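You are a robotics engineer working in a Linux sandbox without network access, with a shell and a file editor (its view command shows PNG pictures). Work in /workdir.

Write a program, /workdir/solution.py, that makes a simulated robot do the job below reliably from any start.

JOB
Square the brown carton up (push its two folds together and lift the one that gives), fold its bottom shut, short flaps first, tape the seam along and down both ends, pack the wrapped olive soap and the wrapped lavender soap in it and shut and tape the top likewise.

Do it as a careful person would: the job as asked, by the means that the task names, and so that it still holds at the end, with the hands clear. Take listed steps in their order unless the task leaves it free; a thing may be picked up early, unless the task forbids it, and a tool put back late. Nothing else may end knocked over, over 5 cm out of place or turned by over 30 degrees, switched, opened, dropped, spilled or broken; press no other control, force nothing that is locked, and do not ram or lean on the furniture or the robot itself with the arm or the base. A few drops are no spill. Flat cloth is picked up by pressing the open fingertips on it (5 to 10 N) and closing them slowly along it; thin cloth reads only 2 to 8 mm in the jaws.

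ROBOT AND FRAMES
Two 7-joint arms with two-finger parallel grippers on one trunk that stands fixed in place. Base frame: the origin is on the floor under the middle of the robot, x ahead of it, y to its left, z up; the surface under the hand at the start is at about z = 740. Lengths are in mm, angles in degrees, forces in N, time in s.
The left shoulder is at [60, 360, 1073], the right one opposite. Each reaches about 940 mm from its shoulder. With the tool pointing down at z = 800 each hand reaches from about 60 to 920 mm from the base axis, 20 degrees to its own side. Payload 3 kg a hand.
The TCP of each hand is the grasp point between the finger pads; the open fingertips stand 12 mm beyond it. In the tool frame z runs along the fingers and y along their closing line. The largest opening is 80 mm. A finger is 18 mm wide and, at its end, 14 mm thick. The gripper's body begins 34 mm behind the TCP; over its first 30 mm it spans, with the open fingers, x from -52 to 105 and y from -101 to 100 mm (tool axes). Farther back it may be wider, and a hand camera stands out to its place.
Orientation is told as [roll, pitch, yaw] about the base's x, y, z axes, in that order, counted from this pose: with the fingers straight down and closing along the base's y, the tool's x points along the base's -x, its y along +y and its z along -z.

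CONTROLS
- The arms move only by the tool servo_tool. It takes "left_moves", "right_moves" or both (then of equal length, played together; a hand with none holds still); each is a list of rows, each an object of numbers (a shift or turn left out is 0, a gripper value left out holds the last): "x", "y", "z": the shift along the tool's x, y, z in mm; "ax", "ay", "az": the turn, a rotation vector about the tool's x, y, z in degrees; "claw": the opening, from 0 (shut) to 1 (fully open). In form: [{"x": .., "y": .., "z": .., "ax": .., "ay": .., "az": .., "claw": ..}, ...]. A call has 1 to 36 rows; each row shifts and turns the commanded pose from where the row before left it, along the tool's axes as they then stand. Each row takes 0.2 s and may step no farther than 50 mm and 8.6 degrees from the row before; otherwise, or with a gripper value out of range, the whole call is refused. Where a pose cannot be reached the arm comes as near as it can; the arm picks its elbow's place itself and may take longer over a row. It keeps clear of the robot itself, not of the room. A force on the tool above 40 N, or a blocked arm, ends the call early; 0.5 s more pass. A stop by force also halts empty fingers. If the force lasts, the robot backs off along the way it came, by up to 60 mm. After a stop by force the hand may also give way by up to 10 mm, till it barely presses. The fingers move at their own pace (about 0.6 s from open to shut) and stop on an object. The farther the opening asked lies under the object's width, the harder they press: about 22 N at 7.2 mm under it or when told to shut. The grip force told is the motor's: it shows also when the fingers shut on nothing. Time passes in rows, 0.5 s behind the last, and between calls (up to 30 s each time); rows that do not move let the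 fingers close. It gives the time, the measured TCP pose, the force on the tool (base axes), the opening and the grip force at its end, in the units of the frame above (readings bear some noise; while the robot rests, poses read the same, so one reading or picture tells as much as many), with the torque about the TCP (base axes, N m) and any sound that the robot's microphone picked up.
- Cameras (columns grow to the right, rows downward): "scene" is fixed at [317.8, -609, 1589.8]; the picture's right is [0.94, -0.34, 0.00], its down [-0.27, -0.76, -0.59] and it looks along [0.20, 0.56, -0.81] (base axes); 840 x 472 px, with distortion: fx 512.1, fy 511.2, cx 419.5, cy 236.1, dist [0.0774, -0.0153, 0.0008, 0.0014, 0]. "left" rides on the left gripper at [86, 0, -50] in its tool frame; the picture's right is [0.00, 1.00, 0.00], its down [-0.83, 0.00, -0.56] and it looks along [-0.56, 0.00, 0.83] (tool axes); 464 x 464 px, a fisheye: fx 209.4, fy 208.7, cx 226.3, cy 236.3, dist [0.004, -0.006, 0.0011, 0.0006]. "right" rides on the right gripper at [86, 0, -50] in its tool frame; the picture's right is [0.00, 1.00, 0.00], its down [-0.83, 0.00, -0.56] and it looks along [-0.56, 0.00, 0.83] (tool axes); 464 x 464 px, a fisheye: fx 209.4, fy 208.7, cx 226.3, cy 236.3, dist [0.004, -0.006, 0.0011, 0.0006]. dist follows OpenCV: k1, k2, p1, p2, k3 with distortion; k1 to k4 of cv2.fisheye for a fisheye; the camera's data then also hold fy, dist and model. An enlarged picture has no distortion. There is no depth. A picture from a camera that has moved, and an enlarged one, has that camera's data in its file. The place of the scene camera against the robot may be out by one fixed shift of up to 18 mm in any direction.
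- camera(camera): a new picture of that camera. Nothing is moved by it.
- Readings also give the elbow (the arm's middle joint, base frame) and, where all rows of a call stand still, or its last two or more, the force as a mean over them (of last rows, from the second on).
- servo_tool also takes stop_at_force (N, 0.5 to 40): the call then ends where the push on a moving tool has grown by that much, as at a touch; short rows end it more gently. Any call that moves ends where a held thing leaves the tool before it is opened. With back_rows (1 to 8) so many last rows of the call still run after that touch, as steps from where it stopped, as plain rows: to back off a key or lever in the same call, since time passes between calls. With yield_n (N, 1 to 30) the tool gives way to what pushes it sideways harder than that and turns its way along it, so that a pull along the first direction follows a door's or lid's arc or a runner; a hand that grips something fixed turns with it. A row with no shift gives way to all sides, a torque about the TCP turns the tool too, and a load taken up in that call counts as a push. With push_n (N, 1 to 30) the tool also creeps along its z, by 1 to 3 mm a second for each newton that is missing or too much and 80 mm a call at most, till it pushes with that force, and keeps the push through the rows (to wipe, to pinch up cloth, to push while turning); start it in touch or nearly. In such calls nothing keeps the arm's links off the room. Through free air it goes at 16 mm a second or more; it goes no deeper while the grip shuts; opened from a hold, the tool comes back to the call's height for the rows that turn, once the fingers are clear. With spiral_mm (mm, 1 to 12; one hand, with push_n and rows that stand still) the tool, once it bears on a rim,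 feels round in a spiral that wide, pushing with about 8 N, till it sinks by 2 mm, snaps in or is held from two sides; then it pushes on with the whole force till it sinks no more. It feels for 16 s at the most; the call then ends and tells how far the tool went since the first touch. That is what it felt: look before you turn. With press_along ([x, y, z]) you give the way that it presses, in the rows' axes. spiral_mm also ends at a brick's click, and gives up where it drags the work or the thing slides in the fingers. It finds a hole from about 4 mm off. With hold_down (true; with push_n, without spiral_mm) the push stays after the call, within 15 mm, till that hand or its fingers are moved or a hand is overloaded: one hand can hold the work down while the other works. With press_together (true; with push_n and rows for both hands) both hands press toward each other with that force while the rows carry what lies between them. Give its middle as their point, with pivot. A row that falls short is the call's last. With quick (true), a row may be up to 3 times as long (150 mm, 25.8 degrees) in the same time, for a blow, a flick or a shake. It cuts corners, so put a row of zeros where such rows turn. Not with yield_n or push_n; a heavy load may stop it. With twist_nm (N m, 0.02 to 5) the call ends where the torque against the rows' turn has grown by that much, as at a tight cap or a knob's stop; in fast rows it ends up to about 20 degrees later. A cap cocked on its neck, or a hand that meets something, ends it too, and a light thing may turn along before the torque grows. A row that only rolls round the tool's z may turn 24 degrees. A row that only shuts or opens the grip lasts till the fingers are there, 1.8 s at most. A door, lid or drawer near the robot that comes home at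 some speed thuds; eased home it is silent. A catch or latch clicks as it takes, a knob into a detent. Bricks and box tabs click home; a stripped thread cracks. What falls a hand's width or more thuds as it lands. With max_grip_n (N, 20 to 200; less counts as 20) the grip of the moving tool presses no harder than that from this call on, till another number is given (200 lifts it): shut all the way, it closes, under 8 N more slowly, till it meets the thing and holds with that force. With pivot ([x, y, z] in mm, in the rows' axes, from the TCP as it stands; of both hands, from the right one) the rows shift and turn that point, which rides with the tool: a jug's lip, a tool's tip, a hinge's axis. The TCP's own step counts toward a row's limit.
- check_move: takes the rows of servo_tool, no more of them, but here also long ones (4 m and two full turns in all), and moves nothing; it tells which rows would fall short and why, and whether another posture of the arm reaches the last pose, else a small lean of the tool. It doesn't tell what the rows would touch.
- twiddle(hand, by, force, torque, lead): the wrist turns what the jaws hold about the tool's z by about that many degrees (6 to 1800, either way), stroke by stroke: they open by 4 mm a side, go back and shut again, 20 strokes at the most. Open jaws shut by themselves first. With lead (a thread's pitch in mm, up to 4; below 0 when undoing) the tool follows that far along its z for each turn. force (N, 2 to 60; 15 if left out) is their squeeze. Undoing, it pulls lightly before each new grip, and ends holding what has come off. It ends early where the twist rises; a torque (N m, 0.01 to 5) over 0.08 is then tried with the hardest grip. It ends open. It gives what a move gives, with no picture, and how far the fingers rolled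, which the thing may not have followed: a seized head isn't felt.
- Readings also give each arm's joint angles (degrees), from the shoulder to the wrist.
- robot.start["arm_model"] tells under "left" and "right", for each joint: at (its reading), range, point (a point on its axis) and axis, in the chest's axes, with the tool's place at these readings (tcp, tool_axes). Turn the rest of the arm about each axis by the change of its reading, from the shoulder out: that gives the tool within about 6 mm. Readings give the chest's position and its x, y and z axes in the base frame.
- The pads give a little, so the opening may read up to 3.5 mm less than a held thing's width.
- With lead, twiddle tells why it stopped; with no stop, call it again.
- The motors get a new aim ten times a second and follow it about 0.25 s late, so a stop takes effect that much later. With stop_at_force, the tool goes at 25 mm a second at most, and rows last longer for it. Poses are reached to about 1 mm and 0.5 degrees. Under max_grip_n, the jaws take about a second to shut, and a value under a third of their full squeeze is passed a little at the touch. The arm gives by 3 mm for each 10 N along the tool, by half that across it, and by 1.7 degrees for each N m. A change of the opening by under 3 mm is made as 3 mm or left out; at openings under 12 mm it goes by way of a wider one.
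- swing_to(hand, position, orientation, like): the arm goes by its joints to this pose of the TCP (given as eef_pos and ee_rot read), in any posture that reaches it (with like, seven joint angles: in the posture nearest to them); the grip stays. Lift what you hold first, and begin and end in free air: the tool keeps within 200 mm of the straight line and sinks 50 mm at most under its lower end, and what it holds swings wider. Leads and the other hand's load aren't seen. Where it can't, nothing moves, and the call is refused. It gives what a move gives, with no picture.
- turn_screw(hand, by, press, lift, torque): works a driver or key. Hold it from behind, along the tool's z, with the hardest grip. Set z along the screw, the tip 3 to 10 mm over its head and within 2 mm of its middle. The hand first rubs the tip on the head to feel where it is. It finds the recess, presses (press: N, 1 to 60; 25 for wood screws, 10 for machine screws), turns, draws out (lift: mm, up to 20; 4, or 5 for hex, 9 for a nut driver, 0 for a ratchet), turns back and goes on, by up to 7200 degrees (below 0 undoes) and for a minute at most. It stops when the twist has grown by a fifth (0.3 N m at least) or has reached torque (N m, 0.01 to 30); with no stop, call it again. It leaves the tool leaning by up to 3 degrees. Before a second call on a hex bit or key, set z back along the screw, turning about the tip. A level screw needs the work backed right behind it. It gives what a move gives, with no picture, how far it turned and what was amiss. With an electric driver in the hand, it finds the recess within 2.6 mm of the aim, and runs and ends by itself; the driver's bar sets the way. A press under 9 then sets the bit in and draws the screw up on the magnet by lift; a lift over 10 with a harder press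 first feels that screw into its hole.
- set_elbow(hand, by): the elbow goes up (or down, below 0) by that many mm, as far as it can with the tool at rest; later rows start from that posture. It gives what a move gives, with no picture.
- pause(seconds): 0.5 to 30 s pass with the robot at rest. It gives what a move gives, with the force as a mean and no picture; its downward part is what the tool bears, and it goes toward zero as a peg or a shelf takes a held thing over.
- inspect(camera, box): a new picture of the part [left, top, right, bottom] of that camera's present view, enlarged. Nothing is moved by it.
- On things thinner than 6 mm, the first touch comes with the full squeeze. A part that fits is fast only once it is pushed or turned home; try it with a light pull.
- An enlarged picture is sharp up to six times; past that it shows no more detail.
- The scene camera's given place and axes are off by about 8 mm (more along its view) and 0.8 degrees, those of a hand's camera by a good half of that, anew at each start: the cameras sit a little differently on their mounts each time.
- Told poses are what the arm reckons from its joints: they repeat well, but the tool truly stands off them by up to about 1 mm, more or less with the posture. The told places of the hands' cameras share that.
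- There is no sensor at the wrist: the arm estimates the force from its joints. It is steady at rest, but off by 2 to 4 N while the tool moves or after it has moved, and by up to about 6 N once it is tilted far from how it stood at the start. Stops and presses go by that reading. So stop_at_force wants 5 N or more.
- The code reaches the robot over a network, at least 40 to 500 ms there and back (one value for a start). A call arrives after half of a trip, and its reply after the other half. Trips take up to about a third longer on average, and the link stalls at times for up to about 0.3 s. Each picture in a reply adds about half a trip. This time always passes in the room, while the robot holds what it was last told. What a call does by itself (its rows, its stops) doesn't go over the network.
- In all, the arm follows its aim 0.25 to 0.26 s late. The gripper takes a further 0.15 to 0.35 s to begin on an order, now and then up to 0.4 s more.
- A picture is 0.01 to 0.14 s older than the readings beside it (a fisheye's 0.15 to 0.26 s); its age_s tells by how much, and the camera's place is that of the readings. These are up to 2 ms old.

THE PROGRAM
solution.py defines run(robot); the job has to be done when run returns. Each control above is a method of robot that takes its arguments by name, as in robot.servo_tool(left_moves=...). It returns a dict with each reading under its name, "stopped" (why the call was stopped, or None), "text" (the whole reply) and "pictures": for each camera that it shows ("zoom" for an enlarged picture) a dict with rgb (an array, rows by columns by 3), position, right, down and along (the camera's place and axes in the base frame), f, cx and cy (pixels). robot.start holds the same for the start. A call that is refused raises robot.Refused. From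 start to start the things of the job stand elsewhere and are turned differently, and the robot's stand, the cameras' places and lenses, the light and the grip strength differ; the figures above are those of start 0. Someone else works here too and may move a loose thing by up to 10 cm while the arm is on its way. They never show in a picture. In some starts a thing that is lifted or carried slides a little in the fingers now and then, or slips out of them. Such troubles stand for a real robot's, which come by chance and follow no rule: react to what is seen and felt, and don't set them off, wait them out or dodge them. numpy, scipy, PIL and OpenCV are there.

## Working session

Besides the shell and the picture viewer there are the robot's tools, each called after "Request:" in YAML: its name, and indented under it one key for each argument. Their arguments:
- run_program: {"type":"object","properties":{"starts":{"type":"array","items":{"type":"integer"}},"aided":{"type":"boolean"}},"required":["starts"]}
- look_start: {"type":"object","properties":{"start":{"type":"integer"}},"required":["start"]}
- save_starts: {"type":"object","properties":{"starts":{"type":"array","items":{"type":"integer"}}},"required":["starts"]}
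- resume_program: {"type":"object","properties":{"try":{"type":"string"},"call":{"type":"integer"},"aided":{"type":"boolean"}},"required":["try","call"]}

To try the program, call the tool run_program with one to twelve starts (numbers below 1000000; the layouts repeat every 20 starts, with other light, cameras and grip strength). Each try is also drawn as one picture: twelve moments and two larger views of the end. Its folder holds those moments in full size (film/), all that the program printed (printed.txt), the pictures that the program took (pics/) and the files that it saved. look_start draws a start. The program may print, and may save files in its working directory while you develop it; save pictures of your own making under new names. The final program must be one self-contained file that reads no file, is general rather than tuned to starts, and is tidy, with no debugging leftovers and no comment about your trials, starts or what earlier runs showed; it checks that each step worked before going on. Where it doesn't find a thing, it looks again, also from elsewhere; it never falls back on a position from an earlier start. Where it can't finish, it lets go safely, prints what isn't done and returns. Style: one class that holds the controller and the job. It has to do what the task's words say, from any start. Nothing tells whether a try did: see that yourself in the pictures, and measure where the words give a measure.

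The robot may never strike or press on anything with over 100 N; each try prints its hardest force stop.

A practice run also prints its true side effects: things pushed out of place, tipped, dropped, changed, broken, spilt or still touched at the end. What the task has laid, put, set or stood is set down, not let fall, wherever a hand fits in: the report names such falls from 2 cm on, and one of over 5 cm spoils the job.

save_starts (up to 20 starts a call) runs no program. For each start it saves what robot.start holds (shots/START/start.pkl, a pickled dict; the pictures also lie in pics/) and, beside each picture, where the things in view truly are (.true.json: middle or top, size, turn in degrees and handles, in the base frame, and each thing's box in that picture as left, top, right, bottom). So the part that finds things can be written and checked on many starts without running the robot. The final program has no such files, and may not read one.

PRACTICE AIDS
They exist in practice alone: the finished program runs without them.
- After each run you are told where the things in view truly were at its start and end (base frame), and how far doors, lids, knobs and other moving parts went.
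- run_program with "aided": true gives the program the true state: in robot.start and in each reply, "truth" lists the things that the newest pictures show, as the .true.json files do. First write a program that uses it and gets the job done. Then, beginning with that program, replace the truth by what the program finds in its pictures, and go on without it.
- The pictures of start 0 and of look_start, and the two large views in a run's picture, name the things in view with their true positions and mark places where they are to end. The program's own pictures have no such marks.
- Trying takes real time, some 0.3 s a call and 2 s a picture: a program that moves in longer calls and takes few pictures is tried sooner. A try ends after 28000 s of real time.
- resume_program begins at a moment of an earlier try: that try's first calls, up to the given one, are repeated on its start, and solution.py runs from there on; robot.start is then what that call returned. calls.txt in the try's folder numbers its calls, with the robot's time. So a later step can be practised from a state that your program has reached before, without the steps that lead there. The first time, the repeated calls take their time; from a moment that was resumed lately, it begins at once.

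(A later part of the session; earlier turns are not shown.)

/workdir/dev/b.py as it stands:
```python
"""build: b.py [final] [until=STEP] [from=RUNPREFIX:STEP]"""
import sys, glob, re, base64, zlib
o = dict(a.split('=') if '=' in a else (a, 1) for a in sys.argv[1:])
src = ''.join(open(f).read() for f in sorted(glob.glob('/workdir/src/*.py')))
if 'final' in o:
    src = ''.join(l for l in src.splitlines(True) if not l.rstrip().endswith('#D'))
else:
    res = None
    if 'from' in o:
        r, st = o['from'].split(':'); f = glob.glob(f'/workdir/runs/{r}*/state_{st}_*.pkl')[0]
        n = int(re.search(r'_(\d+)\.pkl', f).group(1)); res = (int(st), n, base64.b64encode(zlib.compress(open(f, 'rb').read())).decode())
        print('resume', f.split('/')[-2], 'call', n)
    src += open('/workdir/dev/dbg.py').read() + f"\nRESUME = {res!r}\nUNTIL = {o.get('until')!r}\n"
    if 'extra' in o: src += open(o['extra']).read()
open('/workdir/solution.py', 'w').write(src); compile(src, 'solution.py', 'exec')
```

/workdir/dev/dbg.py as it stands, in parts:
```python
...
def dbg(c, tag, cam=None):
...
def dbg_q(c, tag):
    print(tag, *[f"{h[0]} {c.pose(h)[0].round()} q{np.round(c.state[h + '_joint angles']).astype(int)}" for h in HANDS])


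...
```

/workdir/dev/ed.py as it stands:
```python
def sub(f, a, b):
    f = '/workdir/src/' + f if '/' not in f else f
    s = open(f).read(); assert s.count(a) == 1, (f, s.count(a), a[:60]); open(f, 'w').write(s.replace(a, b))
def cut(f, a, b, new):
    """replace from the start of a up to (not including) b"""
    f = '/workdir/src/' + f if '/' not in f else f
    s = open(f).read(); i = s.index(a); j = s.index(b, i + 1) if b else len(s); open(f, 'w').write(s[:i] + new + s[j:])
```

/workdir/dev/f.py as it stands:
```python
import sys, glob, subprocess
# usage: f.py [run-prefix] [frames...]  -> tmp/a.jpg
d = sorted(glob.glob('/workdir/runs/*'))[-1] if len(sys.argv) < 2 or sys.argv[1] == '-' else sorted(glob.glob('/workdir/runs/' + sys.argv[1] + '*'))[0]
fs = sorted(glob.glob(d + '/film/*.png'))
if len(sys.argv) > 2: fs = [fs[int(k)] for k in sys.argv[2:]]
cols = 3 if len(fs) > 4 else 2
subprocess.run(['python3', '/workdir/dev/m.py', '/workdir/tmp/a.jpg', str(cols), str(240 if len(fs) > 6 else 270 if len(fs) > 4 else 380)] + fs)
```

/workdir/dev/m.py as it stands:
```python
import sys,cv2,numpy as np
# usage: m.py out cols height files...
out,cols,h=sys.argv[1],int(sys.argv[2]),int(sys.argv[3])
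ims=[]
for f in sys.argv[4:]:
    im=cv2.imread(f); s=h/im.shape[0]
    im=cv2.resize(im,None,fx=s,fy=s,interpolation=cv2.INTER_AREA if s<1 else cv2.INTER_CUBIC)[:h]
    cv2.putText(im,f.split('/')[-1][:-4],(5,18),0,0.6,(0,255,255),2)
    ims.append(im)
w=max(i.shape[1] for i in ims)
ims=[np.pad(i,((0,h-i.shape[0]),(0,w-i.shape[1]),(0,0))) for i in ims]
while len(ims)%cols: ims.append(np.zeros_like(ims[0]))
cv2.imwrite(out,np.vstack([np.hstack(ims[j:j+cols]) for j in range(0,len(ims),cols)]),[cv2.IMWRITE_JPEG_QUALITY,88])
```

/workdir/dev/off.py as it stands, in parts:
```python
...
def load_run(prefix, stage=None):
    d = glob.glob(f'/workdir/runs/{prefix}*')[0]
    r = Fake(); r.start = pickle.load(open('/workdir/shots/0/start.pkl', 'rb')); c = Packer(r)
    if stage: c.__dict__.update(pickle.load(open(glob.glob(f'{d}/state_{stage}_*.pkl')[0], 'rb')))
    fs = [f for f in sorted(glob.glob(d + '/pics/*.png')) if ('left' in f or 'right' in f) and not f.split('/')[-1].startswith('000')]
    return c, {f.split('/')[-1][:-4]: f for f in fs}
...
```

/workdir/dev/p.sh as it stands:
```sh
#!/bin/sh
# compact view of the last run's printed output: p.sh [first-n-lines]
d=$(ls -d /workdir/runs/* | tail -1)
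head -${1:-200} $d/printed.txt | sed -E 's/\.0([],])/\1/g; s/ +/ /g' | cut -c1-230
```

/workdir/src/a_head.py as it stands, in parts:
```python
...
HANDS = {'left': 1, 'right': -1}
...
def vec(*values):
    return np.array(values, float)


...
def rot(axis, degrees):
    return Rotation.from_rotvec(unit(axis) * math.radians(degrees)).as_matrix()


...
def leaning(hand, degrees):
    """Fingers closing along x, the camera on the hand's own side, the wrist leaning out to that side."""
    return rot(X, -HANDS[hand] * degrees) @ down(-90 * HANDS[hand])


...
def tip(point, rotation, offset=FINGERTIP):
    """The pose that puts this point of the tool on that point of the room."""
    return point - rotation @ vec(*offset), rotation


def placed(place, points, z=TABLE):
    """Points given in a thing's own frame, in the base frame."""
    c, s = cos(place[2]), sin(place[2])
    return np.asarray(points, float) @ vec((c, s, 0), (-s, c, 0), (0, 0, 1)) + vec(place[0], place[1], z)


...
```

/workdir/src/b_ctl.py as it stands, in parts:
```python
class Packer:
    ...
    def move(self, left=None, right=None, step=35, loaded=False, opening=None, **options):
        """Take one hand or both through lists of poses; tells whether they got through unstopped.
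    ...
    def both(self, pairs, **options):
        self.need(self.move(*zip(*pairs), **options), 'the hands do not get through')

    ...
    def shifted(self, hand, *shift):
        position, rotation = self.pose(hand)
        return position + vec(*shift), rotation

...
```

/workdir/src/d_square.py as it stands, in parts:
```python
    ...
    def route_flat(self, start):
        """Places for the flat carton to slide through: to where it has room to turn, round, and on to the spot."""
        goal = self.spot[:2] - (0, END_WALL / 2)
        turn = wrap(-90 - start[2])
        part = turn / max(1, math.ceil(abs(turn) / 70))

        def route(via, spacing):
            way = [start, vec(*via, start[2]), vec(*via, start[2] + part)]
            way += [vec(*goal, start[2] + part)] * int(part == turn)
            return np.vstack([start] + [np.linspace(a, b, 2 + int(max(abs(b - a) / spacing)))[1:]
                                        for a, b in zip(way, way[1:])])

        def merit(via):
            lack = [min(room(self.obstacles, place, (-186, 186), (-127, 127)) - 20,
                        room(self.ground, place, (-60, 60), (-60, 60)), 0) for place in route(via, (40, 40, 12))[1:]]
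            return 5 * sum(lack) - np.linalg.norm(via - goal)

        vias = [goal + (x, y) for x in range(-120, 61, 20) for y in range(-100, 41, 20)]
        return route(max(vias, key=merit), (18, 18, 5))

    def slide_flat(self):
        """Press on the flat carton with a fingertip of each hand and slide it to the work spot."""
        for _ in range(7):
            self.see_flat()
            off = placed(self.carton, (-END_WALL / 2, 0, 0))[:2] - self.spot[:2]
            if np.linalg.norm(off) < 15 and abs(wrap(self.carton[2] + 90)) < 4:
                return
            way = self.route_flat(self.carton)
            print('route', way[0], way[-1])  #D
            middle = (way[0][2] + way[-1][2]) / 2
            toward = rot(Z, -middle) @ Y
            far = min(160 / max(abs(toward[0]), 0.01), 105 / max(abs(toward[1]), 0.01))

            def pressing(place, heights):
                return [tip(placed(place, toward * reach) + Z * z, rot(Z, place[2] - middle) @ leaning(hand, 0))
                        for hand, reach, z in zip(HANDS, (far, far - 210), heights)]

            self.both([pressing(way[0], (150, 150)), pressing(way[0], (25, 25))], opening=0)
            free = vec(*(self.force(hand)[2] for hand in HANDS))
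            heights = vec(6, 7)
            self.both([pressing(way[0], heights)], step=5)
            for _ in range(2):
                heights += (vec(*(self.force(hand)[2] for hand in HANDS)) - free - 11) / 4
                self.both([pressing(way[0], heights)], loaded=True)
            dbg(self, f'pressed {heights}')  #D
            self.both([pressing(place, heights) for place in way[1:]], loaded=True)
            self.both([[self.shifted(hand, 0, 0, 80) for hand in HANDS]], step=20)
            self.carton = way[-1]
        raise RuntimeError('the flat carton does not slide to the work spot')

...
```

```bash
cd /workdir; tail -8 runs/037*/calls.txt; grep -h -A8 "route" runs/027*/printed.txt | cut -c1-200 | head -14; python3 dev/f.py - 10 11; python3 - <<'E'
exec(open('/workdir/dev/off.py').read())
c,_=load_run('037',2); print(c.route_flat(vec(432.5,-185.9,275.5))[:6])
E
```

```text
37 74.8 s pause
38 75.2 s camera
39 75.7 s camera
40 78.9 s servo_tool
41 80.5 s servo_tool
42 81.6 s servo_tool
43 82.7 s servo_tool
44 83.9 s servo_tool
route [ 478.  -185.4  260.7] [470.  105.  260.7] [470. 105. 270.] [470. 105. 270.]
[41|66s] pressed FL [-2.  2.  9.] FR [-7. -3. 24.]
[42|70s] slid FL [5. 1. 7.] FR [-8. -3. 19.]
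flat [470.9 105.1 268.8] err [ 0.2  1.1 -0.2]
== slide_flat at call 47
   STOP 49 stopped in row 4 (left hand): the force on the tool passed its limit at 40 N (the readings are from 
[50|82s] squeezed C [474.0, 180.0, 743.0] y-91.0 t1 W2 b:0,-0,0,0 t:0,0,0,0 FL [-0. 36.  5.] FR [ -6. -34.  12.]
[52|83s] angle 6 C [474.0, 180.0, 743.0] y-91.0 t0 W4 b:0,-0,0,0 t:0,0,0,0 FL [ 2. 34.  5.] FR [ -2. -36.   0.]
[54|84s] angle 12 C [475.0, 180.0, 743.0] y-91.0 t0 W11 b:0,-0,0,0 t:0,0,0,0 FL [ 1. 28.  6.] FR [ -2. -30.   3.]
[[ 432.5 -185.9  275.5]
 [ 443.1 -169.2  275.5]
 [ 453.8 -152.4  275.5]
 [ 464.4 -135.7  275.5]
 [ 475.  -118.9  275.5]
 [ 485.6 -102.2  275.5]]
```

View /workdir/tmp/a.jpg

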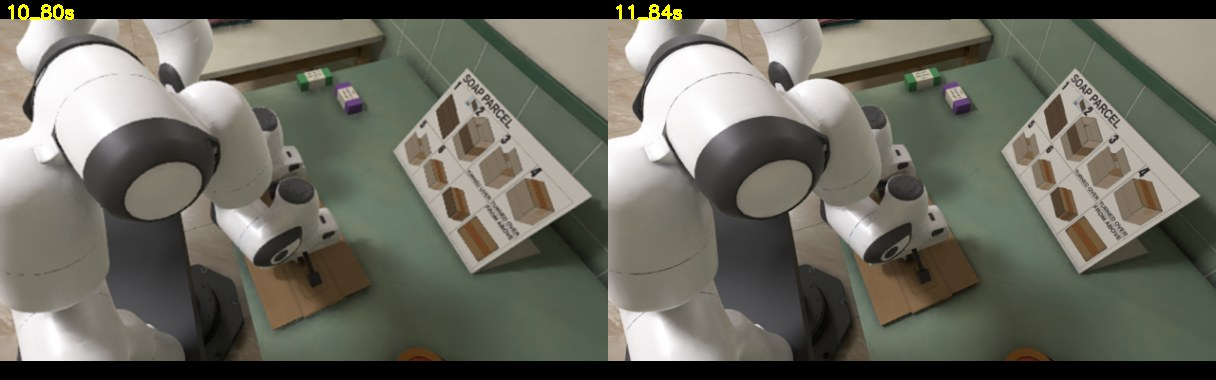

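```bash
cd /workdir; python3 - <<'E'
exec(open('/workdir/dev/ed.py').read())
cut('d_square.py', "            def pressing(place, heights):", "            self.both([[self.shifted(hand, 0, 0, 80)", '''            def pressing(place, height):
                return [tip(placed(place, toward * reach + Z * height), rot(Z, place[2] - middle) @ leaning(hand, 0))
                        for hand, reach in zip(HANDS, (far, far - 210))]

            self.both([pressing(way[0], 150), pressing(way[0], 30)], opening=0)
            self.both([pressing(way[0], 13)], step=5)
            self.both([pressing(way[0], 13)] * 8, loaded=True, push_n=10)
            dbg(self, 'pressed'); dbg_q(self, 'q')  #D
            self.move(*zip(*(pressing(place, 13) for place in way[1:])), loaded=True, push_n=10)
            dbg(self, 'slid'); dbg_q(self, 'q')  #D
''')
sub('d_square.py', "(18, 18, 5))", "(9, 9, 2.5))")
E
python3 dev/b.py from=037:2 until=9
```

```text
resume 037_start0 call 35
```

Request:
resume_program:
  try: "037_start0"
  call: 35
  aided: true

```text
start 0: the program ran to its end; ended at 256 s after 88 calls; force stops 0; side effects: none; picture: runs/038_start0/film.png
truly, at the start (base frame, mm): brown carton middle [425.0, -111.0, 742.0], turned -85.0 degrees; wrapped olive soap middle [424.0, 80.0, 760.0], turned 91.0 degrees; brown carton inside top [381.0, -115.0, 818.0], turned -85.0 degrees; wrapped lavender soap middle [569.0, 51.0, 760.0], turned -17.0 degrees; brown carton back top flap middle [528.0, -252.0, 751.0], turned to 0.0 degrees (shut 90.0, open 0.0); brown carton right top flap middle [527.0, -287.0, 744.0], turned to -0.0 degrees (shut 90.0, open 0.0); brown carton back wall middle [439.0, -260.0, 751.0], turned to 178.0 degrees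 (shut 90.0, open 0.0); brown carton right wall middle [442.0, -295.0, 744.0], turned to 2.0 degrees (shut 90.0, open 0.0); brown carton front top flap middle [514.0, -102.0, 742.0], turned to 0.0 degrees (shut 90.0, open 0.0); brown carton left top flap middle [507.0, -68.0, 748.0], turned to 0.0 degrees (shut 90.0, open 0.0); brown carton back bottom flap middle [351.0, -268.0, 751.0], turned to 0.0 degrees (shut 90.0, open 0.0); brown carton left wall middle [422.0, -76.0, 748.0], turned to 2.0 degrees (shut 90.0, open 0.0); brown carton right bottom flap middle [358.0, -303.0, 744.0], turned to -0.0 degrees (shut 90.0, open 0.0); brown carton front bottom flap middle [337.0, -119.0, 742.0], turned to 0.0 degrees (shut 90.0, open 0.0); brown carton left bottom flap middle [338.0, -83.0, 748.0], turned to 0.0 degrees (shut 90.0, open 0.0); leaflet middle [916.0, -199.0, 873.0], turned -92.0 degrees
truly, at the end (base frame, mm): brown carton middle [545.0, 16.0, 866.0], turned 2.0 degrees; wrapped olive soap middle [712.0, 406.0, 760.0], turned 0.0 degrees; wrapped lavender soap middle [785.0, 273.0, 760.0], turned 91.0 degrees; brown carton back bottom flap middle [547.0, 142.0, 943.0], turned to 46.9 degrees (shut 90.0, open 0.0); brown carton front bottom flap middle [544.0, 44.0, 943.0], turned to 46.8 degrees (shut 90.0, open 0.0); brown carton back wall middle [546.0, 170.0, 866.0], turned to 92.6 degrees (shut 90.0, open 0.0); brown carton left bottom flap middle [472.0, 89.0, 913.0], turned to 90.0 degrees (shut 90.0, open 0.0); brown carton right bottom flap middle [619.0, 97.0, 912.0], turned to 92.3 degrees (shut 90.0, open 0.0); brown carton left wall middle [434.0, 90.0, 866.0], turned to 87.4 degrees (shut 90.0, open 0.0); brown carton back top flap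 middle [546.0, 170.0, 778.0], turned to 0.4 degrees (shut 90.0, open 0.0); brown carton front top flap middle [545.0, 17.0, 778.0], turned to 0.3 degrees (shut 90.0, open 0.0); brown carton right top flap middle [657.0, 97.0, 782.0], turned to 0.0 degrees (shut 90.0, open 0.0); brown carton left top flap middle [434.0, 90.0, 782.0], turned to 0.0 degrees (shut 90.0, open 0.0)
truly, parts that move: brown carton back top flap turns from 90 (shut) to 0 (open) degrees: 0 at the start, -0.1 to 0.6 on the way, 0.4 at the end; brown carton right top flap turns from 90 (shut) to 0 (open) degrees: -0 at the start, -0 to -0 on the way, 0 at the end; brown carton back wall turns from 90 (shut) to 0 (open) degrees: 178 at the start, 45 to 178 on the way, 92.6 at the end; brown carton right wall turns from 90 (shut) to 0 (open) degrees: 2 at the start, 2 to 135 on the way, 87.4 at the end; brown carton front top flap turns from 90 (shut) to 0 (open) degrees: 0 at the start, 0 to 0.8 on the way, 0.3 at the end; brown carton left top flap turns from 90 (shut) to 0 (open) degrees: 0 at the start, 0 to 0 on the way, 0 at the end; brown carton back bottom flap turns from 90 (shut) to 0 (open) degrees: 0 at the start, -81.8 to 90.4 on the way, 46.9 at the end; brown carton left wall turns from 90 (shut) to 0 (open) degrees: 2 at the start, 2 to 135 on the way, 87.4 at the end
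 154  -7   6 -70]
[43|89s] slid FL [-5.  0. 10.] FR [4. 1. 8.]
q l [569. 173. 760.] q[ 14  33   5 126  -7  21 -68] r [562. -36. 765.] q[ 29  38   4 115  -5  27 -51]
flat [560.9  12.5 270.4] err [ 0.9 -0.5  0.4]
== 3 slide_flat call 48
[51|103s] squeezed 9.0 FL [-1. 18.  2.] FR [ -0. -16.   3.]
[52|104s] squeezed 14.4 FL [-2. 28.  3.] FR [ -1. -27.   6.]
[54|107s] angle 12 C [560.0, 88.0, 742.0] y-90.0 t0 W11 b:0,0,0,0 t:0,0,0,0 FL [-1. 26.  2.] FR [  1. -24.   2.]
[58|114s] angle 45 C [560.0, 88.0, 743.0] y-90.0 t1 W46 b:0,0,0,0 t:0,0,0,0 FL [-0. 12. -1.] FR [ -0. -12.   8.]
[61|119s] angle 75 C [561.0, 85.0, 744.0] y-90.0 t1 W77 b:0,0,0,0 t:0,0,0,0 FL [-1. 14. -1.] FR [  0. -11.   9.]
[63|122s] angle 88 C [560.0, 42.0, 745.0] y-90.0 t2 W109 b:0,0,0,0 t:0,0,0,0 FL [0. 5. 2.] FR [-0. -2.  2.]
[66|129s] over C [559.0, 51.0, 742.0] y-90.0 t0 W123 b:0,0,0,0 t:0,0,0,0 FL [-0.  0. -2.] FR [-1. -0.  2.]
   STOP 68 stopped in row 12 (right hand): the force on the tool changed by as much as was asked; the commanded
[68|133s] limit C [560.0, 66.0, 742.0] y-90.0 t0 W135 b:0,0,0,0 t:0,0,0,0 FL [-0. -0. -1.] FR [-0.  2.  4.]
tube [559.5  68.7 270.5  86.4] 0.96 [560.  66. -90.] 85.2
== 4 square_up call 75
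[78|157s] pinched FL [-1. 10. -1.] FR [ 1. -9.  0.]
[80|165s] down FL [-1.  8.  3.] FR [-1. -8. -1.]
[86] standing [547.1  64.3 -88.    0.2   1.9] 0.94 err [ 0.1 -0.2 -0. ] W88 b:0,0,0,0 t:0,0,0,0
== 5 stand_on_top call 86
[90|188s] flap held 3.4 FL [1. 0. 1.] FR [-1.  1. -0.]
[97] standing [543.7  91.7  -1.2  -0.1  14.3] 0.96 err [-0.3 -0.8 -1.2] W75 b:0,0,0,0 t:0,0,1,-0
== 6 steer call 97
[100|209s] spread FL [ 0. -1.  7.] FR [-2.  1.  4.]
[105] standing [544.5  92.4   0.7 -39.7   0.3] 0.93 err [ 0.  -0.1 -0.3] W90 b:0,0,-40,-40 t:0,0,1,0
== 7 spread_long_flaps call 105
q l [729.  94. 980.] q[  5  46  25  65 -14  81 -62] r [359.  90. 980.] q[ 31   4  27 131 -15  42 -22]
[107|226s] stroked C [545.0, 16.0, 866.0] y1.0 t90 W90 b:143,143,-40,-40 t:0,0,0,0 FL [-1.  1.  5.] FR [1. 0. 2.]
[109|229s] creased C [544.0, 16.0, 870.0] y1.0 t90 W89 b:166,169,-40,-40 t:0,0,0,1 FL [-5.  0. -2.] FR [ 4. -0. -2.]
[115] standing [544.1  92.4   1.7 -39.6   1.5] 0.94 err [ 0.6 -1.1  0.7] W89 b:90,92,-40,-40 t:0,0,0,1
== 8 fold_short_flaps call 115
[117|247s] long C [546.0, 16.0, 866.0] y2.0 t90 Wnan b:90,92,90,90 t:0,0,0,0 FL [-1.  5. 10.] FR [-1. -5.  8.]
[123] standing [546.   92.9   1.7  46.4   3.5] 0.93 err [ 0.5 -0.1 -0.3] Wnan b:90,92,47,47 t:0,0,0,0
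== 9 fold_long_flaps call 123
```

```bash
cd /workdir; sh dev/p.sh 30 | cut -c1-170
```

```text
flat [ 432.2 -185.6 275.4] err [0.6 0.1 0.4]
route [ 432.2 -185.6 275.4] [560. 15. 270.]
[42|83s] pressed FL [-2. 4. 10.] FR [-3. -0. 10.]
q l [426. -25. 760.] q[ 42 31 3 129 -4 20 -38] r [ 435. -236. 765.] q[ 14 19 3 154 -7 6 -70]
[43|89s] slid FL [-5. 0. 10.] FR [4. 1. 8.]
q l [569. 173. 760.] q[ 14 33 5 126 -7 21 -68] r [562. -36. 765.] q[ 29 38 4 115 -5 27 -51]
flat [560.9 12.5 270.4] err [ 0.9 -0.5 0.4]
== 3 slide_flat call 48
[51|103s] squeezed 9.0 FL [-1. 18. 2.] FR [ -0. -16. 3.]
[52|104s] squeezed 14.4 FL [-2. 28. 3.] FR [ -1. -27. 6.]
[54|107s] angle 12 C [560, 88, 742] y-90.0 t0 W11 b:0,0,0,0 t:0,0,0,0 FL [-1. 26. 2.] FR [ 1. -24. 2.]
[58|114s] angle 45 C [560, 88, 743] y-90.0 t1 W46 b:0,0,0,0 t:0,0,0,0 FL [-0. 12. -1.] FR [ -0. -12. 8.]
[61|119s] angle 75 C [561, 85, 744] y-90.0 t1 W77 b:0,0,0,0 t:0,0,0,0 FL [-1. 14. -1.] FR [ 0. -11. 9.]
[63|122s] angle 88 C [560, 42, 745] y-90.0 t2 W109 b:0,0,0,0 t:0,0,0,0 FL [0. 5. 2.] FR [-0. -2. 2.]
[66|129s] over C [559, 51, 742] y-90.0 t0 W123 b:0,0,0,0 t:0,0,0,0 FL [-0. 0. -2.] FR [-1. -0. 2.]
 STOP 68 stopped in row 12 (right hand): the force on the tool changed by as much as was asked; the commanded
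[68|133s] limit C [560, 66, 742] y-90.0 t0 W135 b:0,0,0,0 t:0,0,0,0 FL [-0. -0. -1.] FR [-0. 2. 4.]
tube [559.5 68.7 270.5 86.4] 0.96 [560. 66. -90.] 85.2
== 4 square_up call 75
[78|157s] pinched FL [-1. 10. -1.] FR [ 1. -9. 0.]
[80|165s] down FL [-1. 8. 3.] FR [-1. -8. -1.]
[86] standing [547.1 64.3 -88. 0.2 1.9] 0.94 err [ 0.1 -0.2 -0. ] W88 b:0,0,0,0 t:0,0,0,0
== 5 stand_on_top call 86
[90|188s] flap held 3.4 FL [1. 0. 1.] FR [-1. 1. -0.]
[97] standing [543.7 91.7 -1.2 -0.1 14.3] 0.96 err [-0.3 -0.8 -1.2] W75 b:0,0,0,0 t:0,0,1,-0
== 6 steer call 97
[100|209s] spread FL [ 0. -1. 7.] FR [-2. 1. 4.]
[105] standing [544.5 92.4 0.7 -39.7 0.3] 0.93 err [ 0. -0.1 -0.3] W90 b:0,0,-40,-40 t:0,0,1,0
== 7 spread_long_flaps call 105
q l [729. 94. 980.] q[ 5 46 25 65 -14 81 -62] r [359. 90. 980.] q[ 31 4 27 131 -15 42 -22]
```

```bash
cd /workdir; ls; ls dev src tmp | head -100; wc -l src/*.py
```

```text
dev
pics
runs
shots
solution.py
src
start0
tmp
dev:
b.py
dbg.py
e1.py
ed.py
f.py
kin.py
kin2.py
lib.py
m.py
off.py
p.sh
vt.py

src:
a_head.py
b_ctl.py
c_survey.py
d_square.py
e_shut.py
f_tape.py
g_pack.py
z_tail.py

tmp:
a.jpg
b.jpg
col.py
k1.py
k2.py
k3.py
lay.png
lay.py
sc0.jpg
sc12.jpg
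sc18.jpg
sc6.jpg
t.py
t1.py
t2.py
t3.py
t4.py
x.py
x_look.py
x_t.py
  216 src/a_head.py
  270 src/b_ctl.py
  144 src/c_survey.py
  111 src/d_square.py
  113 src/e_shut.py
   76 src/f_tape.py
   45 src/g_pack.py
   13 src/z_tail.py
  988 total
```

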